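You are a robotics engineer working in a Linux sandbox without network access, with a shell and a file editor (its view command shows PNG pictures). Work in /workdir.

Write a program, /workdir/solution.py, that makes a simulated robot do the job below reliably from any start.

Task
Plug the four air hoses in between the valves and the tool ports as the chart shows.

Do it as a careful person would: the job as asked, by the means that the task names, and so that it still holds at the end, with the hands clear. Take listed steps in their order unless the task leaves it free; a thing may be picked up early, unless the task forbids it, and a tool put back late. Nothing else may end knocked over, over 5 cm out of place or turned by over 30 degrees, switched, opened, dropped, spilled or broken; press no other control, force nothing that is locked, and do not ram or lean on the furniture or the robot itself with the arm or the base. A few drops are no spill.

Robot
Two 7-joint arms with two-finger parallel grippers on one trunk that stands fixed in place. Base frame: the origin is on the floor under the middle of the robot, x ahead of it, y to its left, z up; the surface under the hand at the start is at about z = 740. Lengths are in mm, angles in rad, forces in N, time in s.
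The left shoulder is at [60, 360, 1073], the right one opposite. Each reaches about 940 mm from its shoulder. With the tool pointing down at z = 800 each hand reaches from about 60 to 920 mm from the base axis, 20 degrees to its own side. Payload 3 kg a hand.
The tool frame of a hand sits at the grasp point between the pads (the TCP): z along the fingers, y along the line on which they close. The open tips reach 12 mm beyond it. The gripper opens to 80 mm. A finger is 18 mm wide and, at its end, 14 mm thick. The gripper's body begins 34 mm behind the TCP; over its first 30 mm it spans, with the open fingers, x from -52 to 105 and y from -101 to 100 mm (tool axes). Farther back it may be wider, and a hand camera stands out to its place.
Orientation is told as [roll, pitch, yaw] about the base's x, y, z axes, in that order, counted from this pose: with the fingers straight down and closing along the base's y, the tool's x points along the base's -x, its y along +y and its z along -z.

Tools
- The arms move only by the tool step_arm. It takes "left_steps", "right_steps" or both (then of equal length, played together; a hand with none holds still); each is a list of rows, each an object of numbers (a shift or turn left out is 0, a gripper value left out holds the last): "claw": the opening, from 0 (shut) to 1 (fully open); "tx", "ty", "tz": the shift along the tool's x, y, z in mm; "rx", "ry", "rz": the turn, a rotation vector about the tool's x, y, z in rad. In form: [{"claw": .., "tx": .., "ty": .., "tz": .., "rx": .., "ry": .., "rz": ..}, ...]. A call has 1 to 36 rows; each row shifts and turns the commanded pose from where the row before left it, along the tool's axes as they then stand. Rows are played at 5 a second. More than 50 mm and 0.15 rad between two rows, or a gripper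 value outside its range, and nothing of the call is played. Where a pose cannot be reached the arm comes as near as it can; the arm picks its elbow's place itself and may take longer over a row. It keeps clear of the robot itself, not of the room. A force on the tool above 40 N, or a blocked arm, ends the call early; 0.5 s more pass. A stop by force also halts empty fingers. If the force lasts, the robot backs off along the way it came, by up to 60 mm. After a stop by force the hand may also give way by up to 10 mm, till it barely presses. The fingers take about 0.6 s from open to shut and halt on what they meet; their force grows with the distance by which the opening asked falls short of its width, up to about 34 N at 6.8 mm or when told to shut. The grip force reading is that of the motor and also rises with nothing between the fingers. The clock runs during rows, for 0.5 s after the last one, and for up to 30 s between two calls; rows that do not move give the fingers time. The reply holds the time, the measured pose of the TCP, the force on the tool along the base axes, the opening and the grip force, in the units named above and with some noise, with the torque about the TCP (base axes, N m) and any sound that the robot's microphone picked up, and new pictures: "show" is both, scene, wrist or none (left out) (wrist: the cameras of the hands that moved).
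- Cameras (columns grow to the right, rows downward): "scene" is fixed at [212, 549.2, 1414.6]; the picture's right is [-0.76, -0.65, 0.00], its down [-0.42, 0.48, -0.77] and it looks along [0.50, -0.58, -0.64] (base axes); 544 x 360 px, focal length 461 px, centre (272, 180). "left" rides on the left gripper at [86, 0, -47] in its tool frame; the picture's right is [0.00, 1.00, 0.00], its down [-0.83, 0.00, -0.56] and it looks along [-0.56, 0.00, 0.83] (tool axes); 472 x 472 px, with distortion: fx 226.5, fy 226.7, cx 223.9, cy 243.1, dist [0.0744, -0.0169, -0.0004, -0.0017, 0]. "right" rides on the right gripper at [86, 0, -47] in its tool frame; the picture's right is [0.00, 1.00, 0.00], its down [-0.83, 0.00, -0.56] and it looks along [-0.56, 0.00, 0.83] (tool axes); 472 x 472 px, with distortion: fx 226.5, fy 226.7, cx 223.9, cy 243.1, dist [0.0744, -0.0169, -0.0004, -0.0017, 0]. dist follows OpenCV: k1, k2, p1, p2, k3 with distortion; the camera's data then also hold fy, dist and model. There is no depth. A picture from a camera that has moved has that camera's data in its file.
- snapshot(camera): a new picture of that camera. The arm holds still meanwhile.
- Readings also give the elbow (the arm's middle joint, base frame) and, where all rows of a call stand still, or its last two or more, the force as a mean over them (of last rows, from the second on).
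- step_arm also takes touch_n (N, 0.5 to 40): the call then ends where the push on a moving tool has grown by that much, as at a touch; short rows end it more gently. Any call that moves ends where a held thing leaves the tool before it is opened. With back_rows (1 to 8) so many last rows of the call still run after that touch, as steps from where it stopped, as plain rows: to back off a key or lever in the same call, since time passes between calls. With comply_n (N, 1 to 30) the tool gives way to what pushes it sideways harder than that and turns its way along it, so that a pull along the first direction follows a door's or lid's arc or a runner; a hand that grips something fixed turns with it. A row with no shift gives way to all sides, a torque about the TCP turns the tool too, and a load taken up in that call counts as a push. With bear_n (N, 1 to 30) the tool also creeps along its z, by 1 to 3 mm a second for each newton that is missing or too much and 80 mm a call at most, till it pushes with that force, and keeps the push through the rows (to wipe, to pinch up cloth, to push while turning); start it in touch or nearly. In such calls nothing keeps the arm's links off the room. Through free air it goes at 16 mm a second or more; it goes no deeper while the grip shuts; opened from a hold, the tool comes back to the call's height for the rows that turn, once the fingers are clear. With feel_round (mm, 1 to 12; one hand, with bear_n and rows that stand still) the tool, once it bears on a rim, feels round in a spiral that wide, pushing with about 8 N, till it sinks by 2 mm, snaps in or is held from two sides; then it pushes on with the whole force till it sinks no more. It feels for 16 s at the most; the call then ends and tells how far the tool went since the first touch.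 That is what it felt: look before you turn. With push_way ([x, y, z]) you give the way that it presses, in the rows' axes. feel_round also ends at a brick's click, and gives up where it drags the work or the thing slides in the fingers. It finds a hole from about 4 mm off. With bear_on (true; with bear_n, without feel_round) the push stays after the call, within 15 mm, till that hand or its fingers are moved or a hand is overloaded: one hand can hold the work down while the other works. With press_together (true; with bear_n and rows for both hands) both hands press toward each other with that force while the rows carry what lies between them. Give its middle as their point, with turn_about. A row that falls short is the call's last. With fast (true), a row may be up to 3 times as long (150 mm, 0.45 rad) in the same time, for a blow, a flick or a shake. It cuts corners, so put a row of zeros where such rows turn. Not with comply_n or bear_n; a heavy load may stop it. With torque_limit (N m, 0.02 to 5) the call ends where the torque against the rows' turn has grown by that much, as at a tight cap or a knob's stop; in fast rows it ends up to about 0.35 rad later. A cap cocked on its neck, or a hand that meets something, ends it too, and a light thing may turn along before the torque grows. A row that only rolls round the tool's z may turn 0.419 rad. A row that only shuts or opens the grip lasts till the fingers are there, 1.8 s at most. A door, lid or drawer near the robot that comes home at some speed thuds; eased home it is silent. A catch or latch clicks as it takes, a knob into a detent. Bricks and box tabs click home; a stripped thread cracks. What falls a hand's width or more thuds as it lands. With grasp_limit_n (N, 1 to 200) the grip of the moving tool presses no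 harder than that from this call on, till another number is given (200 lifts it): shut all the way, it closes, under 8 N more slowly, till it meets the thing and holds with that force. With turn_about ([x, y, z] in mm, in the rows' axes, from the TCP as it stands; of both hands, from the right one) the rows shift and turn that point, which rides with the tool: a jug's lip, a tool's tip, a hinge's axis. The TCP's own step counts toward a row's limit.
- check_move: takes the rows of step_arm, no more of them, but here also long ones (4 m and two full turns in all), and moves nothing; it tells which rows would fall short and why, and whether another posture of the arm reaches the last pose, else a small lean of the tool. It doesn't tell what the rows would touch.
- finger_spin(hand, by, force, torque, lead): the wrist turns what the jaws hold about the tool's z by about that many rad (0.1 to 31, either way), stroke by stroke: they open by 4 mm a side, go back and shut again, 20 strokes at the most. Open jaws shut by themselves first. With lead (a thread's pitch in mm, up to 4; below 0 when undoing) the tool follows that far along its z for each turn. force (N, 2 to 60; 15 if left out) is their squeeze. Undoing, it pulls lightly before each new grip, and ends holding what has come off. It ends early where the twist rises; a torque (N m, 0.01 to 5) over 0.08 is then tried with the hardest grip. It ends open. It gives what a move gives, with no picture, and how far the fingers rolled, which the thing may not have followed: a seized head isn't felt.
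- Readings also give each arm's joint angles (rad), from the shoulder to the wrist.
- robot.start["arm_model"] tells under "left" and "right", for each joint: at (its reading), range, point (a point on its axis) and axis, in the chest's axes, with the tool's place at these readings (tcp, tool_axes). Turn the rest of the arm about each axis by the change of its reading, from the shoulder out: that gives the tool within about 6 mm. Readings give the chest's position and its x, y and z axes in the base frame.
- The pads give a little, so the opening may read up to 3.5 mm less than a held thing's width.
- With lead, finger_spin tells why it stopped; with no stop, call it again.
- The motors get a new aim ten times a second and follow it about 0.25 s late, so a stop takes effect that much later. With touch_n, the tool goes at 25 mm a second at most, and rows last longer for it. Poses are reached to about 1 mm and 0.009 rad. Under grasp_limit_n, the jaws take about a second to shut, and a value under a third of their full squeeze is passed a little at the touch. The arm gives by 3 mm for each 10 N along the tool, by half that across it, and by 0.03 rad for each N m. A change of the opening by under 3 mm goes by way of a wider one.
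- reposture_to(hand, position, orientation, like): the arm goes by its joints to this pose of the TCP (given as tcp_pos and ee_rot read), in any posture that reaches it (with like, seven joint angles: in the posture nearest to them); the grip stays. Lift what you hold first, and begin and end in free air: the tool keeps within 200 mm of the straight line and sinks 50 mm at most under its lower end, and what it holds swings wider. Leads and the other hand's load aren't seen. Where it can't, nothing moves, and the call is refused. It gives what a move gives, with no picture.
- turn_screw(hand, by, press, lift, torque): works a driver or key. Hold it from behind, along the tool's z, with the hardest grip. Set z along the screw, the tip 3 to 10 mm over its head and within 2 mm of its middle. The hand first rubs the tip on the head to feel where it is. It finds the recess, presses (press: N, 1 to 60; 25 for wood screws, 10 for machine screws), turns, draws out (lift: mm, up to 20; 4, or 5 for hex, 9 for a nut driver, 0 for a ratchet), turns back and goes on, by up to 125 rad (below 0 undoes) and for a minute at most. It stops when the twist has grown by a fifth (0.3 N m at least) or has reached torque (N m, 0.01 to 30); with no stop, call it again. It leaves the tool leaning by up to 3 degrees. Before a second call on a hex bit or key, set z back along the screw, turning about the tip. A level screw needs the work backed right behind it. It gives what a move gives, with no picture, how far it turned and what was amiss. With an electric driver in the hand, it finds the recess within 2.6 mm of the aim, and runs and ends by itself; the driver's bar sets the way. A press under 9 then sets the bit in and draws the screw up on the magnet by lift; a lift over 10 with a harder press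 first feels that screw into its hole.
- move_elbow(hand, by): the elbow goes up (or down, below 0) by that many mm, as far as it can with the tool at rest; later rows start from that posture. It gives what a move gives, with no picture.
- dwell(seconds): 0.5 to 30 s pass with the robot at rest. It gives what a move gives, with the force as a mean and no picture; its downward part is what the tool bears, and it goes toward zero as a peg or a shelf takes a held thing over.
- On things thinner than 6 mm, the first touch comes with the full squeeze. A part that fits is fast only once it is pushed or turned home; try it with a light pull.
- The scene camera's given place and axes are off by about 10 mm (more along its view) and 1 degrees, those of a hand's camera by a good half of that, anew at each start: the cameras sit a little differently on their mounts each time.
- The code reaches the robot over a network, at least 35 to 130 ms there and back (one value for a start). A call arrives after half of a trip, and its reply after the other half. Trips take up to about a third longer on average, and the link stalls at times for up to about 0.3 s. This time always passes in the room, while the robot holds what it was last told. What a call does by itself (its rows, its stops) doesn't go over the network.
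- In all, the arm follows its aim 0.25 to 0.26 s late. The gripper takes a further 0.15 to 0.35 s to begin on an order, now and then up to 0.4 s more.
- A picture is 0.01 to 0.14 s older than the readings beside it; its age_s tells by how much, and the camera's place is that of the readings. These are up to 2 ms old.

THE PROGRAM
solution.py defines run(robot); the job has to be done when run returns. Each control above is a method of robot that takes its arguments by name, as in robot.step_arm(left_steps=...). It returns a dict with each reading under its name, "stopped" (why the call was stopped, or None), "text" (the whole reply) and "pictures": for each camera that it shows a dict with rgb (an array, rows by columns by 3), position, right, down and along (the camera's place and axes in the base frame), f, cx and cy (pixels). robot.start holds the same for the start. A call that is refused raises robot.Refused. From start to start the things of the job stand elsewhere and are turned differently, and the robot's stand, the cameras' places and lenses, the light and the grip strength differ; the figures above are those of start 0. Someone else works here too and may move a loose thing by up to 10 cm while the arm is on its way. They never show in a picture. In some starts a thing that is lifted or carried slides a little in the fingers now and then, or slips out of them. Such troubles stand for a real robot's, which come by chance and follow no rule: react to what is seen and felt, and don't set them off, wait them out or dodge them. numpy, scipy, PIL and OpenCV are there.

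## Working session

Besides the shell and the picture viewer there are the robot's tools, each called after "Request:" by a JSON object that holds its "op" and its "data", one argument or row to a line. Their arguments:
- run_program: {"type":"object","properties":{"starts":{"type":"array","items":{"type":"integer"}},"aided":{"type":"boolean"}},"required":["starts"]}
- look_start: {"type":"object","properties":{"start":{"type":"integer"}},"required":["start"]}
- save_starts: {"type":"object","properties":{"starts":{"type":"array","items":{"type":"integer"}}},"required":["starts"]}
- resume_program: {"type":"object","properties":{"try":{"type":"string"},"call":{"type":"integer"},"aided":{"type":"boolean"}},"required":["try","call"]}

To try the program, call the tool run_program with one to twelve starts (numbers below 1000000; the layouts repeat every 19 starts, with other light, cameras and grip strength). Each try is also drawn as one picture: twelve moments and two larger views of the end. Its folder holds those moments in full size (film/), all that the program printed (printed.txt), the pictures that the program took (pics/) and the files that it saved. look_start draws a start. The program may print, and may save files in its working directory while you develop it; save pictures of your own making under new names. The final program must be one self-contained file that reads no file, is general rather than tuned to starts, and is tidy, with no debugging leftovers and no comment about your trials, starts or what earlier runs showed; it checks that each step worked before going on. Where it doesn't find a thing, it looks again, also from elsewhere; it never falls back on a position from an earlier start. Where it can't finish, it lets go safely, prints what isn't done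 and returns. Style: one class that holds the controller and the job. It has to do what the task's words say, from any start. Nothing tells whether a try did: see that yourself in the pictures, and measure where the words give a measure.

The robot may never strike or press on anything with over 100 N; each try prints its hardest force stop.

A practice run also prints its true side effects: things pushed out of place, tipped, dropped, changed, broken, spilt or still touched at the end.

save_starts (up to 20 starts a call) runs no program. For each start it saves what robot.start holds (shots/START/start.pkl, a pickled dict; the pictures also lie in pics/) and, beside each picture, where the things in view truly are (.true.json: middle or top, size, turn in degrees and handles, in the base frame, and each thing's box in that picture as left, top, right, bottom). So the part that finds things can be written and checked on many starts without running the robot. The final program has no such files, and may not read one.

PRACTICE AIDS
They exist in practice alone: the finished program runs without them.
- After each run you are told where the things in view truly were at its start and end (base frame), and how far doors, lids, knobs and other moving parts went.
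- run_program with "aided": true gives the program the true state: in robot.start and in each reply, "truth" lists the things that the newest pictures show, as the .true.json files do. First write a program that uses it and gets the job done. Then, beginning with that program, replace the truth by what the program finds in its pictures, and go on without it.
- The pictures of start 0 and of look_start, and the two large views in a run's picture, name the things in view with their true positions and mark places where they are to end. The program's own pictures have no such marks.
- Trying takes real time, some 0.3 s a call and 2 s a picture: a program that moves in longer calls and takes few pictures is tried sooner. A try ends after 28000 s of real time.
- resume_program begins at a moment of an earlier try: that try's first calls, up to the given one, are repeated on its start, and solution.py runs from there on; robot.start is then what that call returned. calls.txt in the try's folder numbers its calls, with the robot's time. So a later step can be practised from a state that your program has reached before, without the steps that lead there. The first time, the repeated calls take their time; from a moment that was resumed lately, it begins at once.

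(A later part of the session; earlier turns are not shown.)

```bash
cd /workdir && cat src/00_head.py src/10_move.py
```

```text
"""Plugs four air hoses in between the valves and the tool ports as the chart shows."""
import itertools
from types import SimpleNamespace as Record

import cv2
import numpy as np
from scipy.optimize import least_squares
from scipy.spatial.transform import Rotation

HANDS = ("left", "right")
SIDE = {"left": 1, "right": -1}
COLOURS = ("red", "yellow", "blue", "black")
UP = np.array([0.0, 0.0, 1.0])
TOOL_DOWN = np.diag([-1.0, 1.0, -1.0])
CAMERA_AT = np.array([86.0, 0.0, -47.0])
CAMERA_LOOK = np.array([-0.5624, 0.0, 0.8269])
TABLE_GUESS = 740.0

# The two manifolds, in mm. A block's frame sits on the table under the middle of its row of
# labels, x towards the sockets. "body" is the block's (x from, x to, half length), "fitting" the
# (x, half width, height) of the solenoid or nipple that goes with each socket.
BLOCKS = {
    "valve": Record(pitch=60.1, label=(28.3, 26.4), label_z=38.6, socket_x=46.7, body=(-21, 70, 133), fitting=(0, 18, 38.6)),
    "port": Record(pitch=76.2, label=(24.4, 66.5), label_z=24.3, socket_x=40.3, body=(-15, 76, 161), fitting=(86, 10, 22)),
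}
BLOCK_TOP = 24.0
SOCKET_TOP = 46.0

# A plug is told by the middle of its sleeve and the direction of its tip.
TIP = 37.5
STEM = 14.0
HOSE = 470.0
# Its outline: (along, across, towards the eye, outward along, outward across, weight, kind).
# Kind 0 is an edge of the coloured part, kind 1 one of the bare metal.
OUTLINE = np.array([(s, side * t, u, ds, side * dt, weight, kind) for side in (-1, 1) for s, t, u, ds, dt, weight, kind in (
    *((s, 7.5, 0, 0, 1, 1.0, 0) for s in (-8, -4, 0, 4, 8)),
    (10.5, 2.0, 7.2, 1, 0, 1.0, 0), (10.5, 5.0, 5.6, 1, 0, 1.0, 0), (-10.5, 5.3, 5.3, -1, 0, 1.5, 0),
    *((s, 3.0, 0, 0, 1, 0.8, 0) for s in (-15, -20, -26)),
    *((s, 8.6, 0, 0, 1, 0.6, 1) for s in (13, 17, 21)),
    *((s, 3.5, 0, 0, 1, 0.6, 1) for s in (27, 31, 35)),
    (23.5, 6.0, 5.5, 1, 0, 0.8, 1), (TIP, 1.2, 3.0, 1, 0, 0.8, 1))])

GRIP_ANGLE = 48.0
OPENING = 36.0
ARCH_TOP = 275.0
HAND_GAP = 60.0
# Where a tilted hand may lean over the blocks, 180 being towards the robot.
LEANS = {"left": np.arange(70.0, 201, 10), "right": np.arange(160.0, 291, 10)}

# The hand without its fingers, as boxes in the tool frame: middle, half size, turn about y.
HAND = (((0, 0, -42), (20, 101, 8), 0), ((0, 0, -78), (29, 101, 28), 0), ((-40, 0, -60), (12, 21, 22), 0),
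        ((88.5, 0, -59.5), (12, 15, 15), -39), ((52, 0, -77), (27, 5, 5), -25), ((0, 0, -180), (48, 48, 75), 0))


class Trouble(Exception):
    """A step did not work out."""


class HoseJob:
    def __init__(self, robot):
        self.robot = robot
        self.state = dict(robot.start)
        self.posture = {hand: list(robot.start[hand + "_joint angles"]) for hand in HANDS}
        self.mount = {hand: np.zeros(6) for hand in HANDS}
        self.table = TABLE_GUESS
        self.blocks = {}
        self.seated = {}
        self.loose = {}
        self.side = {}
        self.grip = {}
        self.partner = np.zeros((0, 5))
        self.chart = None
        self.colour = None
        self.troubles = 0
        self.snapped = False
        self.random = np.random.default_rng(0)

    # ------------------------------------------------------------------ geometry

    @staticmethod
    def other(hand):
        return HANDS[hand == "left"]

    @staticmethod
    def unit(v):
        v = np.asarray(v, float)
        return v / (np.linalg.norm(v, axis=-1, keepdims=True) + 1e-12)

    @staticmethod
    def heading(degrees):
        a = np.radians(degrees)
        return np.stack([np.cos(a), np.sin(a), np.zeros_like(a)], -1)

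    @staticmethod
    def bearing(v):
        return np.degrees(np.arctan2(v[..., 1], v[..., 0])) % 360

    @staticmethod
    def wrap(degrees):
        return (degrees + 180) % 360 - 180

    def frame(self, direction, side, angle):
        """Tool axes that hold a plug at this angle to the fingers, with the camera on that side of it."""
        side, a = self.unit(side - direction * (side @ direction)), np.radians(angle)
        x, z = direction * np.sin(a) + side * np.cos(a), direction * np.cos(a) - side * np.sin(a)
        return np.array([x, np.cross(z, x), z]).T

    def leaning(self, azimuth, tilt):
        """Tool axes with the camera towards the azimuth and the hand tilted that way."""
        return self.frame(-UP, self.heading(azimuth), tilt)

    @staticmethod
    def midway(one, other):
        """The tool axes half way between two others, the way round that the wrist can turn."""
        turns = Rotation.from_matrix(np.array([one, other]) @ TOOL_DOWN).as_quat(canonical=True)
        return Rotation.from_quat(turns.sum(0)).as_matrix() @ TOOL_DOWN

    @staticmethod
    def azimuth(axes):
        """Where the camera of a hand stands, 180 being towards the robot."""
        _, _, z, w = Rotation.from_matrix(axes @ TOOL_DOWN).as_quat(canonical=True)
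        return 180 + np.degrees(2 * np.arctan2(z, w))

    # ------------------------------------------------------------------ what is in the way

    def ground(self, points, margin=0.0):
        """The height of the table, the blocks and the seated plugs, grown sideways by the margin."""
        height = np.zeros(points.shape[:-1])
        for name, pose in self.blocks.items():
            block, (c, s) = BLOCKS[name], (np.cos(pose[3]), np.sin(pose[3]))
            dx, dy = points[..., 0] - pose[0], points[..., 1] - pose[1]
            x, y = c * dx + s * dy, c * dy - s * dx
            slot = np.clip(np.round(1.5 - y / block.pitch), 0, 3).astype(int)
            beside = abs(y - (1.5 - slot) * block.pitch) - margin
            tops = np.array([SOCKET_TOP + 34 * ((name, i) in self.seated) for i in range(4)])
            body = (x > block.body[0] - margin) & (x < block.body[1] + margin) & (abs(y) < block.body[2] + margin)
            fitting = (abs(x - block.fitting[0]) < block.fitting[1] + margin) & (beside < block.fitting[1])
            socket = np.hypot(x - block.socket_x, beside + margin) < 10.5 + margin
            height = np.max([height, BLOCK_TOP * body, block.fitting[2] * fitting, tops[slot] * socket], 0)
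        return self.table + height

    @staticmethod
    def curve(a, out_a, b, out_b, reach):
        """Points along a hose that leaves a and b in these directions."""
        t = np.linspace(0, 1, 36)[:, None]
        return (1 - t) ** 3 * a + 3 * (1 - t) ** 2 * t * (a + reach * out_a) + 3 * (1 - t) * t * t * (b + reach * out_b) + t ** 3 * b

    @staticmethod
    def plug_points(plug):
        return np.array([[*(plug.centre + s * plug.direction), radius, 1.0] for s, radius in ((-6, 8), (5, 8), (17, 9.5), (32, 5))])

    def arch(self, colour):
        """Points along a hose that has an end in a socket, from that end on."""
        ends = [(self.socket(*key) + 34 * UP, UP) for key, owner in self.seated.items() if owner == colour]
        free = [self.held(hand) for hand, grip in self.grip.items() if grip.colour == colour] or [self.free_end.get(colour)]
        if len(ends) == 1 and free[0]:
            ends.append((free[0].centre - 10 * free[0].direction, -free[0].direction))
        t, steady = np.linspace(0, 1, 36), self.connected(colour)
        return np.c_[self.curve(*ends[0], *ends[-1], 235), 3 + (60 if steady else 80) * t * (1 - t),
                     0.05 + 0.2 * abs(2 * t - 1) ** 6 + (0 if steady else 0.07)]

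    def soft_things(self, held=None, wanted=None):
        """Points on the hoses: x, y, z, radius, and how bad it is to touch them.

        Of a held hose only the foot counts, of one whose free end is wanted only the far leg."""
        things = [self.partner] + [points for colour, points in self.loose.items() if colour != held]
        for colour in set(self.seated.values()):
            things.append(self.arch(colour)[:4 if colour == held else 16 if colour == wanted else None])
        return np.concatenate(things)

    @staticmethod
    def hand_boxes(width, load=()):
        fingers = [box for side in (-1, 1) for box in (((0, side * (width / 2 + 7), -1), (9, 7, 13), 0),
                                                       ((0, side * (width / 2 + 14), -25), (10, 11, 10), 0))]
        return [(np.array(middle, float), np.array(half, float), Rotation.from_euler("y", turn, degrees=True).as_matrix())
                for middle, half, turn in (*fingers, *HAND, *load)]

    def hand_points(self, boxes):
        """Points on the boxes, each with the room that it needs below it."""
        points = []
        for index, (middle, half, axes) in enumerate(boxes):
            spacing = 24 if half.min() > 40 else 13 if half.max() > 30 else 8
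            grid = np.stack(np.meshgrid(*(np.linspace(-h, h, int(2 * h / spacing) + 2) for h in half)), -1).reshape(-1, 3)
            skin = grid[np.isclose(abs(grid), half).any(1)]
            points.append(np.c_[middle + skin @ axes.T, np.full(len(skin), -1.0 if index in (0, 2) else 3.0)])
        return np.concatenate(points)

    def hand_as_thing(self, pose, width):
        skin = self.hand_points(self.hand_boxes(width))[::2, :3]
        return np.c_[pose[0] + skin @ pose[1].T, np.tile([12.0, 0.1], (len(skin), 1))]

    def between(self, one, other):
        """The gap between the two hands at these poses."""
        boxes = self.hand_boxes(27.0)
        local = (self.hand_as_thing(other, 27.0)[:, :3] - one[0]) @ one[1]
        return min(np.linalg.norm(np.maximum(abs((local - middle) @ turn) - half, 0), axis=1).min() for middle, half, turn in boxes)

    def crowding(self, poses, width, margin=0.0, load=(), held=None, wanted=None):
        """For each pose of a hand how badly it runs into things; 0 where it is clear of all."""
        places, axes = np.array([p for p, _ in poses]), np.array([r for _, r in poses])
        boxes = self.hand_boxes(width, load)
        skin = self.hand_points(boxes)
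        points = places[:, None] + skin[:, :3] @ axes.transpose(0, 2, 1)
        lack = skin[:, 3] + margin + self.ground(points, 2 + margin) - points[..., 2]
        cost = np.clip(lack, 0, 8).max(1) * 3
        soft = self.soft_things(held, wanted)
        soft = soft[(abs(soft[:, :3] - places.mean(0)) < np.ptp(places, axis=0) + 280).all(1)]
        local, gap = (soft[:, :3] - places[:, None]) @ axes, np.inf
        for middle, half, turn in boxes:
            gap = np.minimum(gap, np.linalg.norm(np.maximum(abs((local - middle) @ turn) - half, 0), axis=2))
        return cost + np.clip(soft[:, 3] + margin - gap, 0, None) @ soft[:, 4]

    def pinching(self, poses, width, plug):
        """For each pose of a hand how much it would pinch on shutting, besides this plug or piece of hose."""
        cost = 0.0
        for soft, own in ((self.soft_things(plug.colour), 0), (self.loose.get(plug.colour, np.zeros((0, 5))), 6.5 if plug.behind else 10)):
            local = abs(np.array([(soft[:, :3] - p) @ axes for p, axes in poses]) - [0, 0, 4])
            cost = cost + 1.2 * ((local < [17, width / 2 + 2, 18]).all(2) & (local[..., 1] >= own)).sum(1)
        return cost

    # ------------------------------------------------------------------ moving

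    def pose(self, hand):
        return (np.array(self.state[hand + "_tcp_pos"], float),
                Rotation.from_euler("xyz", self.state[hand + "_ee_rot"]).as_matrix() @ TOOL_DOWN)

    @staticmethod
    def in_step(ways, step, turn):
        """Each hand's way cut into equally many small steps."""
        poses = {hand: [way[0]] for hand, way in ways.items()}
        for legs in zip(*(zip(way, way[1:]) for way in ways.values())):
            shifts = [goal[0] - start[0] for start, goal in legs]
            spins = [Rotation.from_matrix(start[1].T @ goal[1]).as_rotvec() for start, goal in legs]
            count = int(max(np.linalg.norm(shifts, axis=1).max() / step, np.linalg.norm(spins, axis=1).max() / turn)) + 1
            parts = np.arange(1, count + 1)[:, None] / count
            for hand, ((p, axes), _), shift, spin in zip(ways, legs, shifts, spins):
                poses[hand] += zip(p + parts * shift, axes @ Rotation.from_rotvec(parts * spin).as_matrix())
        return poses

    def poses_along(self, way, step, turn):
        return self.in_step({None: way}, step, turn)[None]

    def rows(self, ways, step, turn):
        """For each hand the rows that take it along its way."""
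        poses = self.in_step({hand: [self.pose(hand), *way] for hand, way in ways.items()}, step, turn)
        return {hand: [dict(zip(("tx", "ty", "tz", "rx", "ry", "rz"),
                                map(float, [*(goal - p) @ axes, *Rotation.from_matrix(axes.T @ goal_axes).as_rotvec()])))
                       for (p, axes), (goal, goal_axes) in zip(way, way[1:])] for hand, way in poses.items()}

    def play(self, rows, **options):
        """Plays the rows of one hand or both, and notices when a plug snaps in or slips."""
        for first in range(0, max(map(len, rows.values())), 36):
            reply = self.robot.step_arm(**{hand + "_steps": some[first:first + 36] for hand, some in rows.items()}, **options)
            self.state.update(reply)
            self.snapped |= "snap" in (reply.get("heard") or "")
            for hand, grip in list(self.grip.items()):
                width = self.state[hand + "_width"]
                if width < 2:
                    del self.grip[hand]
                    raise Trouble(f"the {grip.colour} plug slipped out of the {hand} hand")
                if width < 10 and grip.ready:
                    grip.ready = False
                    raise Trouble(f"the {grip.colour} plug slid in the {hand} hand")
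            if reply["stopped"]:
                break
        return reply

    def verdict(self, ways):
        """What the robot says about these ways."""
        for step, turn in ((40, 0.14), (70, 0.25), (150, 0.5)):
            rows = self.rows(ways, step, turn)
            if max(map(len, rows.values())) <= 36:
                break
        try:
            return self.robot.check_move(**{hand + "_steps": some for hand, some in rows.items()})["text"]
        except self.robot.Refused:
            return ""

    def reachable(self, ways):
        return "every row is in reach" in self.verdict(ways)

    def miss(self, hand, pose):
        """How far the hand is from a pose, in mm; a degree counts as one."""
        p, axes = self.pose(hand)
        return np.linalg.norm(p - pose[0]) + np.degrees(Rotation.from_matrix(axes.T @ pose[1]).magnitude())

    def move(self, ways, step=40.0, turn=0.13, **options):
        reply = self.play(self.rows(ways, step, turn), **options)
        for hand, way in ways.items():
            if reply["stopped"] or self.miss(hand, way[-1]) > 15:
                raise Trouble(f"the {hand} hand did not get to its goal ({reply['stopped'] or 'out of reach'})")

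    def glide(self, hand, way):
        """Moves with gentle starts, turns and stops, which set a hanging plug swinging least."""
        step = 18.0
        while len(poses := self.poses_along([self.pose(hand), *way], step, step / 180)) > 26:
            step *= 1.1
        kernel = np.convolve(np.ones(5), np.ones(7)) / 35
        track = np.array([[*p, *Rotation.from_matrix(axes @ TOOL_DOWN).as_quat(canonical=True)] for p, axes in poses])
        track = np.array([np.convolve(np.pad(column, 10, "edge"), kernel, "valid") for column in track.T]).T
        self.move({hand: [(row[:3], Rotation.from_quat(row[3:]).as_matrix() @ TOOL_DOWN) for row in track[1:]]}, step=48, turn=0.148)

    def creep(self, hand, goal, axes=None, touch=6.0, step=5.0):
        """Moves slowly to a pose; False if it touches something first."""
        pose = (goal, self.pose(hand)[1] if axes is None else axes)
        for _ in range(2):
            if self.play(self.rows({hand: [pose]}, step, 0.05), touch_n=touch)["stopped"]:
                return False
            if self.miss(hand, pose) < 1.2:
                break
        return self.miss(hand, pose) < 6

    def set_opening(self, hand, width):
        if width == 0 or abs(self.state[hand + "_width"] - width) > 2:
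            self.play({hand: [{"claw": width / 80}] + [{}] * 2})
        return self.state[hand + "_width"]

    def route(self, hand, goal, onward=(), load=(), held=None, heights=(0, 70, 200), limit=6.0):
        """A clear way to the goal that the arm can follow, or None. It backs out, swings round and comes in."""
        if any("no clear posture" in self.verdict({hand: [pose]}) for pose in (goal, *onward[-1:])):
            return None
        start, width = self.pose(hand), self.state[hand + "_width"]
        middle, ways = ((start[0] + goal[0]) / 2, self.midway(start[1], goal[1])), []
        for outs, rise in itertools.product(itertools.product((0, 60, 130), repeat=3), heights):
            level = max(start[0][2], goal[0][2]) + rise if rise or load else 0
            way = [start] + [(np.r_[(p + out * self.heading(self.azimuth(axes)))[:2], max(p[2], level)], axes)
                             for out, (p, axes) in zip(outs, (start, middle, goal))] + [goal]
            ways.append((sum(np.linalg.norm(b[0] - a[0]) for a, b in zip(way, way[1:])), way))
        floor, roomy_floor = (max(self.crowding([start, goal], width, margin, load, held)) for margin in (0.0, 8.0))
        rated, checks = [], 0
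        for length, way in sorted(ways, key=lambda item: item[0]):
            poses = self.poses_along(way, 25, 0.2)
            cost = max(self.crowding(poses, width, 0.0, load, held)) - floor + 0.1 * max(
                0, max(self.crowding(poses, width, 8.0, load, held)) - roomy_floor)
            if cost < 0.2 and checks < 8:
                checks += 1
                if self.reachable({hand: [*way[1:], *onward]}):
                    return way[1:]
            else:
                rated.append((cost + 0.004 * length, cost, way))
        for _, cost, way in sorted(rated, key=lambda item: item[0])[:6]:
            if cost < limit and self.reachable({hand: [*way[1:], *onward]}):
                return way[1:]
        return None

    def resting(self, hand):
        return np.array([290.0, SIDE[hand] * 580.0, self.table + 230]), TOOL_DOWN

    def rest(self, hand):
        pose = self.resting(hand)
        if self.miss(hand, pose) < 10:
            return
        self.mind(self.other(hand))
        way = self.route(hand, pose, limit=40.0)
        if way:
            self.move({hand: way})
        try:
            self.state.update(self.robot.reposture_to(hand=hand, position=pose[0].tolist(), orientation=[0.0, 0.0, 0.0],
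                                                      like=self.posture[hand]))
        except self.robot.Refused:
            pass

    def mind(self, hand):
        self.partner = self.hand_as_thing(self.pose(hand), self.state[hand + "_width"])

    def use(self, hand):
        """Gets the other hand out of the way, unless it holds something."""
        if self.other(hand) not in self.grip:
            self.rest(self.other(hand))
        self.mind(self.other(hand))

    def snap(self, hand):
        self.play({hand: [{}] * 2})
        reply = self.robot.snapshot(camera=hand)
        self.state.update(reply)
        return self.make_view(hand, reply["pictures"][hand])

    def look(self, hand, target, stances, count, dip=0.0):
        """Views of the target from the first stances (azimuth, tilt, distance) that the hand can take.

        With dip the target lies that many degrees off the camera's axis, away from the fingers."""
        self.use(hand)
        views, sight = [], Rotation.from_euler("y", dip, degrees=True).apply(CAMERA_LOOK)
        for azimuth, tilt, distance in stances:
            axes = self.leaning(azimuth, tilt)
            pose = (target - axes @ (CAMERA_AT + distance * sight), axes)
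            if len(views) < count and abs(azimuth - 180) < 125 and self.crowding([pose], self.state[hand + "_width"], 12.0)[0] < 0.3:
                way = self.route(hand, pose)
                if way:
                    self.move({hand: way})
                    views.append(self.snap(hand))
        return views
```

```bash
cd /workdir && cat src/20_cam.py src/40_plug.py src/50_hands.py
```

```text
    # ------------------------------------------------------------------ cameras

    def make_view(self, camera, picture):
        u, _, vt = np.linalg.svd(np.array([picture["right"], picture["down"], picture["along"]]).T)
        lens = np.array([[picture["f"], 0, picture["cx"]],
                         [0, picture.get("fy", picture["f"]), picture["cy"]], [0, 0, 1]], float)
        view = Record(camera=camera, rgb=np.asarray(picture["rgb"]), lens=lens, maps={},
                      dist=np.array(picture.get("dist", np.zeros(5)), float),
                      given=(np.array(picture["position"], float), u @ vt))
        if camera in HANDS:
            view.tool, view.width = self.pose(camera), self.state[camera + "_width"]
        return self.remount(view, self.mount.get(camera, np.zeros(6)))

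    @staticmethod
    def remount(view, mount):
        p, axes = view.given
        view.p, view.axes = p + axes @ mount[:3], axes @ Rotation.from_rotvec(mount[3:]).as_matrix()
        return view

    @staticmethod
    def project(view, points):
        """Pixels of points; those behind the camera land outside the picture."""
        q = (np.asarray(points) - view.p) @ view.axes
        depth = np.maximum(q[..., 2], 1e-3)
        x, y = np.clip(q[..., 0] / depth, -1.8, 1.8), np.clip(q[..., 1] / depth, -1.8, 1.8)
        k1, k2, p1, p2, k3 = view.dist
        r = x * x + y * y
        bounded = np.minimum(r, 2.4)
        f = 1 + bounded * (k1 + bounded * (k2 + bounded * k3))
        return np.stack([(x * f + 2 * p1 * x * y + p2 * (r + 2 * x * x)) * view.lens[0, 0] + view.lens[0, 2],
                         (y * f + p1 * (r + 2 * y * y) + 2 * p2 * x * y) * view.lens[1, 1] + view.lens[1, 2]], -1)

    @staticmethod
    def undistort(view, pixels):
        return cv2.undistortPoints(np.asarray(pixels, float).reshape(-1, 1, 2), view.lens, view.dist)[:, 0]

    def rays(self, view, pixels):
        flat = self.undistort(view, pixels)
        return self.unit(np.c_[flat, np.ones(len(flat))] @ view.axes.T)

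    def on_plane(self, view, pixels, z):
        d = self.rays(view, pixels)
        return view.p + d * ((z - view.p[2]) / np.minimum(d[:, 2], -1e-3))[:, None]

    @staticmethod
    def sample(image, pixels, outside=0.0):
        flat = np.asarray(pixels, np.float32).reshape(-1, 2)
        count = len(flat)
        grid = np.pad(flat, ((0, -count % 256), (0, 0))).reshape(-1, 256, 2)
        values = cv2.remap(image, grid, None, cv2.INTER_LINEAR, borderValue=[outside] * 4)
        return values.reshape(-1, *image.shape[2:])[:count].reshape(np.shape(pixels)[:-1] + image.shape[2:])

    def colour_map(self, view, name):
        """How much each pixel looks like the named colour, from 0 to 1."""
        if name not in view.maps:
            rgb = view.rgb.astype(np.float32)
            top = rgb.max(2)
            greyish = (rgb.min(2) > 0.6 * top) & (top >= np.percentile(top, 60))
            white = np.median(rgb[greyish], 0) if greyish.any() else np.full(3, 150.0, np.float32)
            r, g, b = np.moveaxis(rgb / white, 2, 0)
            top = np.maximum(np.maximum(r, g), b)
            ramp = lambda value, low, high: np.clip((value - low) / (high - low), 0, 1).astype(np.float32)
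            view.maps.update(
                grey=(r + g + b) / 3,
                white=np.minimum(np.minimum(r, g), b),
                red=ramp((r - np.maximum(g, b)) / (r + 0.08), 0.12, 0.5),
                yellow=ramp((np.minimum(r, 1.25 * g) - b) / (r + 0.08), 0.15, 0.65) * ramp(r / (g + 0.01), 0.85, 1.0)
                * ramp(g / (r + 0.01), 0.5, 0.65),
                blue=ramp((b - np.maximum(r, g)) / (b + 0.08), 0.08, 0.33),
                green=ramp((g - np.maximum(r, b)) / (g + 0.08), 0.08, 0.24),
                black=ramp(top, 0.55, 0.2) * ramp((top - np.minimum(np.minimum(r, g), b)) / (top + 0.15), 0.4, 0.2))
        return view.maps[name]

    # ------------------------------------------------------------------ finding plugs

    def open_sight(self, view):
        """1 where the view is not taken up by the hand's own fingers."""
        if "open" not in view.maps:
            mask, (p, axes) = np.ones(view.rgb.shape[:2], np.float32), view.tool
            for side in (-1, 1):
                corners = [(x, side * (view.width / 2 + y), z) for x in (-11, 11)
                           for y, z in ((-3, 14), (16, 14), (-3, -14), (2, -40), (28, -40))]
                cv2.fillConvexPoly(mask, cv2.convexHull(self.project(view, p + np.array(corners) @ axes.T).astype(np.int32)), 0)
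            view.maps["open"] = mask
        return view.maps["open"]

    def outline_fit(self, view, colour, centres, directions, gap):
        """For each plug pose the contrast across each edge of its outline, and whether the edge is in sight."""
        s, t, u, ds, dt, _, kind = OUTLINE.T
        sight = self.unit(centres - view.p)
        across = self.unit(np.cross(directions, sight))
        towards = np.cross(directions, across)
        slope = (directions * sight).sum(1)[:, None]
        rim = np.where(s == 10.5, u, u * ds * np.sign(slope))
        edges = centres[:, None] + s[:, None] * directions[:, None] + t[:, None] * across[:, None] + rim[..., None] * towards[:, None]
        reach = np.maximum(gap, 0.9 * np.linalg.norm(centres - view.p, axis=1) / view.lens[0, 0])[:, None, None]
        outward = reach * (ds[:, None] * np.cross(sight, across)[:, None] + dt[:, None] * across[:, None])
        inner, outer = self.project(view, edges - outward), self.project(view, edges + outward)
        tint, grey = self.colour_map(view, colour), self.colour_map(view, "grey")
        tint_in, grey_in, grey_out = self.sample(tint, inner), self.sample(grey, inner), self.sample(grey, outer)
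        metal = np.tanh(4 * abs(grey_in - grey_out) / (grey_in + grey_out + 0.2)) * (1 - 0.8 * tint_in)
        if colour == "black":
            coloured = tint_in * np.tanh(1.8 * np.log((grey_out + 0.03) / (grey_in + 0.03)))
        else:
            coloured = tint_in - self.sample(tint, outer)
        return np.where(kind == 0, coloured, metal), self.sample(self.open_sight(view), outer)

    def plug_score(self, views, colour, centres, directions, gap):
        total = weight = 0.0
        for view in views:
            contrast, in_sight = self.outline_fit(view, colour, centres, directions, gap)
            total, weight = total + (contrast * in_sight) @ OUTLINE[:, 5], weight + in_sight @ OUTLINE[:, 5]
        return total / np.maximum(weight, OUTLINE[:, 5].sum() * max(1.0, 0.7 * len(views)))

    def climb(self, score, start, spread, rounds=9):
        """The best parameters near start, by the cross-entropy method. score also takes the edge gap."""
        mean, cover = np.array(start, float), np.diag(np.square(spread))
        for gap in np.geomspace(2.2, 0.4, rounds):
            trials = self.random.multivariate_normal(mean, cover, 300)
            best = trials[np.argsort(-score(trials, gap))[:30]]
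            mean, cover = best.mean(0), 0.9 * np.cov(best.T) + 0.25 * cover
        return mean

    def refine_plug(self, views, colour, centre, direction, lying=False):
        def score(x, gap):
            directions = self.unit(x[:, 3:])
            doubt = 1e-5 * np.square(x[:, :3] - centre).sum(1)
            if lying:
                doubt += 0.002 * np.abs(x[:, 2] - self.table - 8) + 0.15 * np.abs(directions[:, 2])
            return self.plug_score(views, colour, x[:, :3], directions, gap) - doubt

        x = self.climb(score, np.r_[centre, direction], [2.0] * 3 + [0.13] * 3)
        plug = Record(colour=colour, centre=x[:3], direction=self.unit(x[3:]), views=views, lying=lying, behind=0.0)
        plug.score = self.certainty(views, plug)
        return plug

    def certainty(self, views, plug):
        """Like plug_score, but low where the sleeve's width or one of its ends does not show."""
        fits = [self.outline_fit(view, plug.colour, plug.centre[None], plug.direction[None], 1.5) for view in views]
        contrast, in_sight = np.concatenate([fit[0] for fit in fits]), np.concatenate([fit[1] for fit in fits])
        s = OUTLINE[:, 0]
        weakest = min((contrast * in_sight)[:, part].sum() / max(in_sight[:, part].sum(), 1.0)
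                      for part in (abs(s) < 9, s == 10.5, s < -9))
        overall = self.plug_score(views, plug.colour, plug.centre[None], plug.direction[None], 1.5)[0]
        return 0.6 * overall + 0.4 * min(overall, weakest)

    def find_plugs(self, views, colour, low, high, lying=False):
        """The plugs of a colour whose sleeves lie in the box from low to high, best first."""
        points = np.stack(np.meshgrid(*(np.arange(a, b, 3.5) for a, b in zip(low, high))), -1).reshape(-1, 3)
        for patch, keep in (([(0, 0)], 20000), ([(0, 0), (4, 2), (-4, -2), (2, -4), (-2, 4)], 1500)):
            votes = 0.0
            for view in views:
                pixels = self.project(view, points[:, None] + np.array(patch) @ view.axes[:, :2].T)
                in_sight = self.sample(self.open_sight(view), pixels)
                votes = votes + (self.sample(self.colour_map(view, colour), pixels) * in_sight + 0.35 * (1 - in_sight)).mean(1)
            best = np.argsort(-votes)[:keep]
            points = points[best[votes[best] > 0.5 * len(views)]]
            if not len(points):
                return []
        slopes = (0,) if lying else (-85, -65, -45, -22, 0, 25)
        directions = np.array([self.heading(a) * np.cos(e) + UP * np.sin(e) for e in np.radians(slopes)
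                               for a in np.arange(0, 360, 360 / round(1 + 17 * np.cos(e)))])
        scores = np.array([self.plug_score(views, colour, points, np.tile(d, (len(points), 1)), 2.5) for d in directions])
        plugs, top = [], scores.max(0)
        for _ in range(5):
            i = top.argmax()
            if top[i] < 0.2:
                break
            top[np.linalg.norm(points - points[i], axis=1) < 14] = 0
            plugs.append(self.refine_plug(views, colour, points[i], directions[scores[:, i].argmax()], lying))
        plugs.sort(key=lambda plug: -plug.score)
        return [plug for i, plug in enumerate(plugs)
                if all(np.linalg.norm(plug.centre - better.centre) > 13 for better in plugs[:i])]

    def check_grip(self, hand):
        """Looks how far the plug has slid along itself in the fingers."""
        grip, view, (p, axes) = self.grip[hand], self.snap(hand), self.pose(hand)
        basis = np.array([grip.direction, [0, 1, 0], np.cross([0, 1, 0], grip.direction)])
        shifts = np.stack(np.meshgrid(np.arange(-12, 16, 0.5), np.arange(-2, 2.1, 0.5), np.arange(-4, 4.1)), -1).reshape(-1, 3)
        scores = self.plug_score([view], grip.colour, p + (grip.centre + shifts @ basis) @ axes.T,
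                                 np.tile(axes @ grip.direction, (len(shifts), 1)), 1.0) - 0.002 * shifts[:, 2] ** 2
        if scores.max() > 0.2:
            grip.centre = grip.centre + shifts[scores.argmax(), 0] * grip.direction

    def covers(self, view, upper, lower):
        """At how many pixels the upper hose interrupts the lower one."""
        pixels = np.argwhere(self.colour_map(view, upper) * self.open_sight(view) > 0.7)[:, ::-1].astype(float)
        if len(pixels):
            pixels = pixels[self.ground(self.on_plane(view, pixels, self.table + 6), 10) < self.table + 1]
        if not len(pixels):
            return 0
        offsets = self.heading(np.arange(0.0, 180, 7.5))[:, None, :2] * np.array([-15, -11, -7, 7, 11, 15])[:, None]
        both_sides = self.sample(self.colour_map(view, lower) * self.open_sight(view), pixels[:, None, None] + offsets)
        return int((np.sort(both_sides, 2)[..., 0].max(1) > 0.45).sum())

    def hose_points(self, view, colour, plugs):
        """Points of a hose that lies on the table, as soft_things gives them."""
        pixels = np.argwhere(self.colour_map(view, colour) * self.open_sight(view) > 0.6)[:, ::-1]
        points = self.on_plane(view, pixels, self.table + 5) if len(pixels) else np.zeros((0, 3))
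        points = points[np.unique(np.round(points / 5), axis=0, return_index=True)[1]]
        to_plug = np.min([np.linalg.norm(points - plug.centre, axis=1) for plug in plugs], 0)
        points = points[(self.ground(points, 8) < self.table + 1) & (to_plug > 19) & (to_plug < 330)]
        return np.concatenate([np.c_[points, np.tile([4.0, 0.15], (len(points), 1))], *map(self.plug_points, plugs)])

    def shows(self, view, colour, points):
        return self.sample(self.colour_map(view, colour), self.project(view, points)) > 0.45

    def strands(self, views, plugs):
        """Pieces of a lying hose that run straight and alone, each told like a plug, with how far behind the nearest one it is."""
        colour, strands = plugs[0].colour, []
        points = self.loose[colour][:, :3]
        for point in points:
            near = points[np.linalg.norm(points - point, axis=1) < 22]
            middle = near.mean(0)
            ahead = min((plug.centre - middle for plug in plugs), key=np.linalg.norm)
            if len(near) > 6 and 35 < np.linalg.norm(ahead) < 140 and all(np.linalg.norm(middle - other.centre) > 16 for other in strands):
                axes = np.linalg.svd(near[:, :2] - middle[:2])[2]
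                length, breadth = np.ptp(near[:, :2] @ axes.T, axis=0)
                if length > 32 and breadth < 12 and all(self.shows(view, colour, middle + np.outer([-3, 0, 4], UP)).any() for view in views):
                    direction = np.r_[axes[0], 0] * np.sign(axes[0] @ ahead[:2])
                    strands.append(Record(colour=colour, centre=middle, direction=direction, behind=np.linalg.norm(ahead)))
        return strands

    # ------------------------------------------------------------------ taking and plugging in

    def grasp_options(self, plug, angles):
        """Ways to take a plug by its sleeve, or a piece of hose; the least crowded first.

        At an angle over 180 the camera is on the hose's side of the fingers. After troubles chance has a say."""
        options, direction, level = [], plug.direction, abs(plug.direction[2]) < 0.7
        first = self.unit(UP - direction * direction[2] if level else np.cross([0, 1, 0], direction))
        floor, widths = float(self.ground(plug.centre)), (26.0, 18.0) if plug.behind else (OPENING, 26.0, 21.0)
        for roll, angle in itertools.product((0, -12, 12, -25, 25) if level else range(0, 360, 10), angles):
            side = Rotation.from_rotvec(direction * np.radians(roll)).apply(first)
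            axes = self.frame(direction, side, angle) if angle < 180 else self.frame(-direction, side, angle - 180)
            p = plug.centre - 3.5 * direction + (6.5 if angle < 70 or plug.behind else 5.0) * side
            lowest = p[2] + 12 * axes[2, 2] - 9 * abs(axes[2, 0]) - (OPENING / 2 + 14) * abs(axes[2, 1])
            lift = max(0.0, floor - lowest)
            if axes[2, 2] < -0.2 and abs(self.azimuth(axes) - 180) < 125 and lift < 3.5:
                cost = 0.5 * lift + 0.03 * abs(roll) * level + 0.6 * min(self.troubles, 4) * self.random.random()
                options += [Record(plug=plug, pose=(p + lift * UP, axes), angle=angle, width=width, low=lowest < floor + 2,
                                   cost=cost + 0.8 * rank) for rank, width in enumerate(widths)]
        for width in widths if options else ():
            chosen = [option for option in options if option.width == width]
            poses = [(option.pose[0] - back * option.pose[1][:, 2], option.pose[1]) for option in chosen for back in (0, 22, 50)]
            crowded = self.crowding(poses, width, wanted=plug.colour).reshape(-1, 3).max(1)
            for option, cost in zip(chosen, crowded + self.pinching(poses[::3], width, plug)):
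                option.cost += cost
        return sorted(options, key=lambda option: option.cost)

    def drift(self, hand, plug):
        """How far a plug or piece of hose is from where it was taken to be, seen from close by."""
        view = self.snap(hand)
        if plug.behind:
            shifts = np.outer(np.arange(-6, 6.1, 0.5), np.cross(UP, plug.direction))
            seen = self.shows(view, plug.colour, plug.centre + shifts)
            if seen.sum() > 3:
                return shifts[seen].mean(0)
        else:
            now = self.refine_plug([*plug.views, view, view], plug.colour, plug.centre, plug.direction, plug.lying)
            if self.certainty([view], now) > 0.28 and np.linalg.norm(now.centre - plug.centre) < 7:
                return now.centre - plug.centre
        raise Trouble(f"the {plug.colour} hose is no longer where it was")

    def take(self, hand, option):
        """Takes the plug as planned; False if the arm cannot get there. Only a ready grip is fit for plugging in."""
        plug, (p, axes) = option.plug, option.pose
        self.use(hand)
        way = self.route(hand, (p - 50 * axes[:, 2], axes), onward=[option.pose])
        if way is None:
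            return False
        self.set_opening(hand, option.width)
        self.move({hand: way}, step=30)
        p = p + self.drift(hand, plug) * [1, 1, not option.low]
        if not self.creep(hand, p - 6 * axes[:, 2] + 2 * option.low * UP, axes, step=10):
            raise Trouble(f"the {hand} hand did not get to the {plug.colour} plug")
        self.creep(hand, p + 3 * option.low * UP, axes, touch=4, step=2)
        if option.low and not self.creep(hand, p - 1.5 * UP, axes, touch=3, step=0.7):
            self.move({hand: [(self.pose(hand)[0] + (0.5 if option.angle == GRIP_ANGLE else 1.2) * UP, axes)]})
        width = self.set_opening(hand, 0)
        if self.state["stopped"]:
            self.move({hand: [(self.pose(hand)[0] + UP, axes)]})
            width = self.set_opening(hand, 0)
        if not (2 < width < 8 if plug.behind else 12 < width < 19.5):
            raise Trouble(f"the fingers missed the {plug.colour} plug")
        grip = self.grip[hand] = self.usual_grip(plug.colour, option.angle)
        grip.behind, grip.ready, grip.troubles = plug.behind, option.angle == GRIP_ANGLE and not plug.behind, self.troubles
        self.loose.pop(plug.colour, None)
        return True

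    @staticmethod
    def usual_grip(colour, angle=GRIP_ANGLE, beyond=7.3):
        a = np.radians(angle)
        direction, side = np.array([np.sin(a), 0, np.cos(a)]), np.array([np.cos(a), 0, -np.sin(a)])
        return Record(colour=colour, centre=3.5 * direction - beyond * side, direction=direction, angle=angle)

    def let_go(self, hand, width=27.0):
        self.grip.pop(hand, None)
        self.set_opening(hand, width)
        p, axes = self.pose(hand)
        self.creep(hand, p - 55 * axes[:, 2], touch=10, step=10)

    def upright_pose(self, grip, tip, azimuth):
        """The pose of the hand that holds the plug upright with its tip there."""
        axes = self.leaning(azimuth, grip.angle)
        return tip - axes @ (grip.centre + TIP * grip.direction), axes

    def held(self, hand):
        """The plug in a hand, in the base frame."""
        grip, (p, axes) = self.grip[hand], self.pose(hand)
        centre, direction = p + axes @ grip.centre, axes @ grip.direction
        return Record(colour=grip.colour, centre=centre, direction=direction, tip=centre + TIP * direction)

    def press(self, hand, force, way, rows, **options):
        return self.play({hand: [{}] * rows}, bear_n=force, push_way=(way @ self.pose(hand)[1]).tolist(), **options)

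    def push_home(self, hand, mouth):
        """Presses the plug in and rocks it where it sticks. True if it is home and withstands a light pull."""
        self.press(hand, 22, -UP, 8)
        for axis, turn in [(axis, turn) for axis, size in (("ry", 0.09), ("rx", 0.06)) for turn in (-size, size, size, -size)]:
            if not self.snapped:
                p, axes = self.pose(hand)
                self.play({hand: [{axis: turn / 4}] * 4 + [{}] * 2}, bear_n=24, push_way=(-UP @ axes).tolist(),
                          turn_about=((mouth - p) @ axes).tolist())
        home = self.pose(hand)[0]
        self.press(hand, 4, UP, 9)
        if self.pose(hand)[0][2] - home[2] > 3.5:
            return False
        self.press(hand, 2, -UP, 4)
        if not self.snapped:
            self.check_grip(hand)
        return self.snapped or self.held(hand).tip[2] < mouth[2] - STEM + 2

    def plug_in(self, hand, key, azimuth):
        """From above the socket: feels the plug into it, presses it home and lets go.

        Further tries allow for a plug that sits deeper, shallower or turned in the fingers."""
        grip, mouth = self.grip[hand], self.socket(*key)
        for beyond, turn in ((7.3, 0), (11.3, 0), (3.3, 0), (7.3, 10), (7.3, -10), (7.3, 0)):
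            vars(grip).update(vars(self.usual_grip(grip.colour, GRIP_ANGLE + turn, beyond)))
            self.check_grip(hand)
            self.snapped &= self.held(hand).tip[2] < mouth[2] - 8
            self.creep(hand, *self.upright_pose(grip, mouth + 4 * UP, azimuth), touch=4, step=4)
            self.press(hand, 5, -UP, 4, feel_round=5)
            if self.held(hand).tip[2] < mouth[2] - 3 and self.push_home(hand, mouth):
                self.seated[key] = grip.colour
                return self.let_go(hand)
            self.creep(hand, self.pose(hand)[0] + (mouth[2] + 12 - self.held(hand).tip[2]) * UP, touch=10)
        grip.ready = len(self.grip) == 1
        raise Trouble(f"the {grip.colour} plug did not go into its socket")
```

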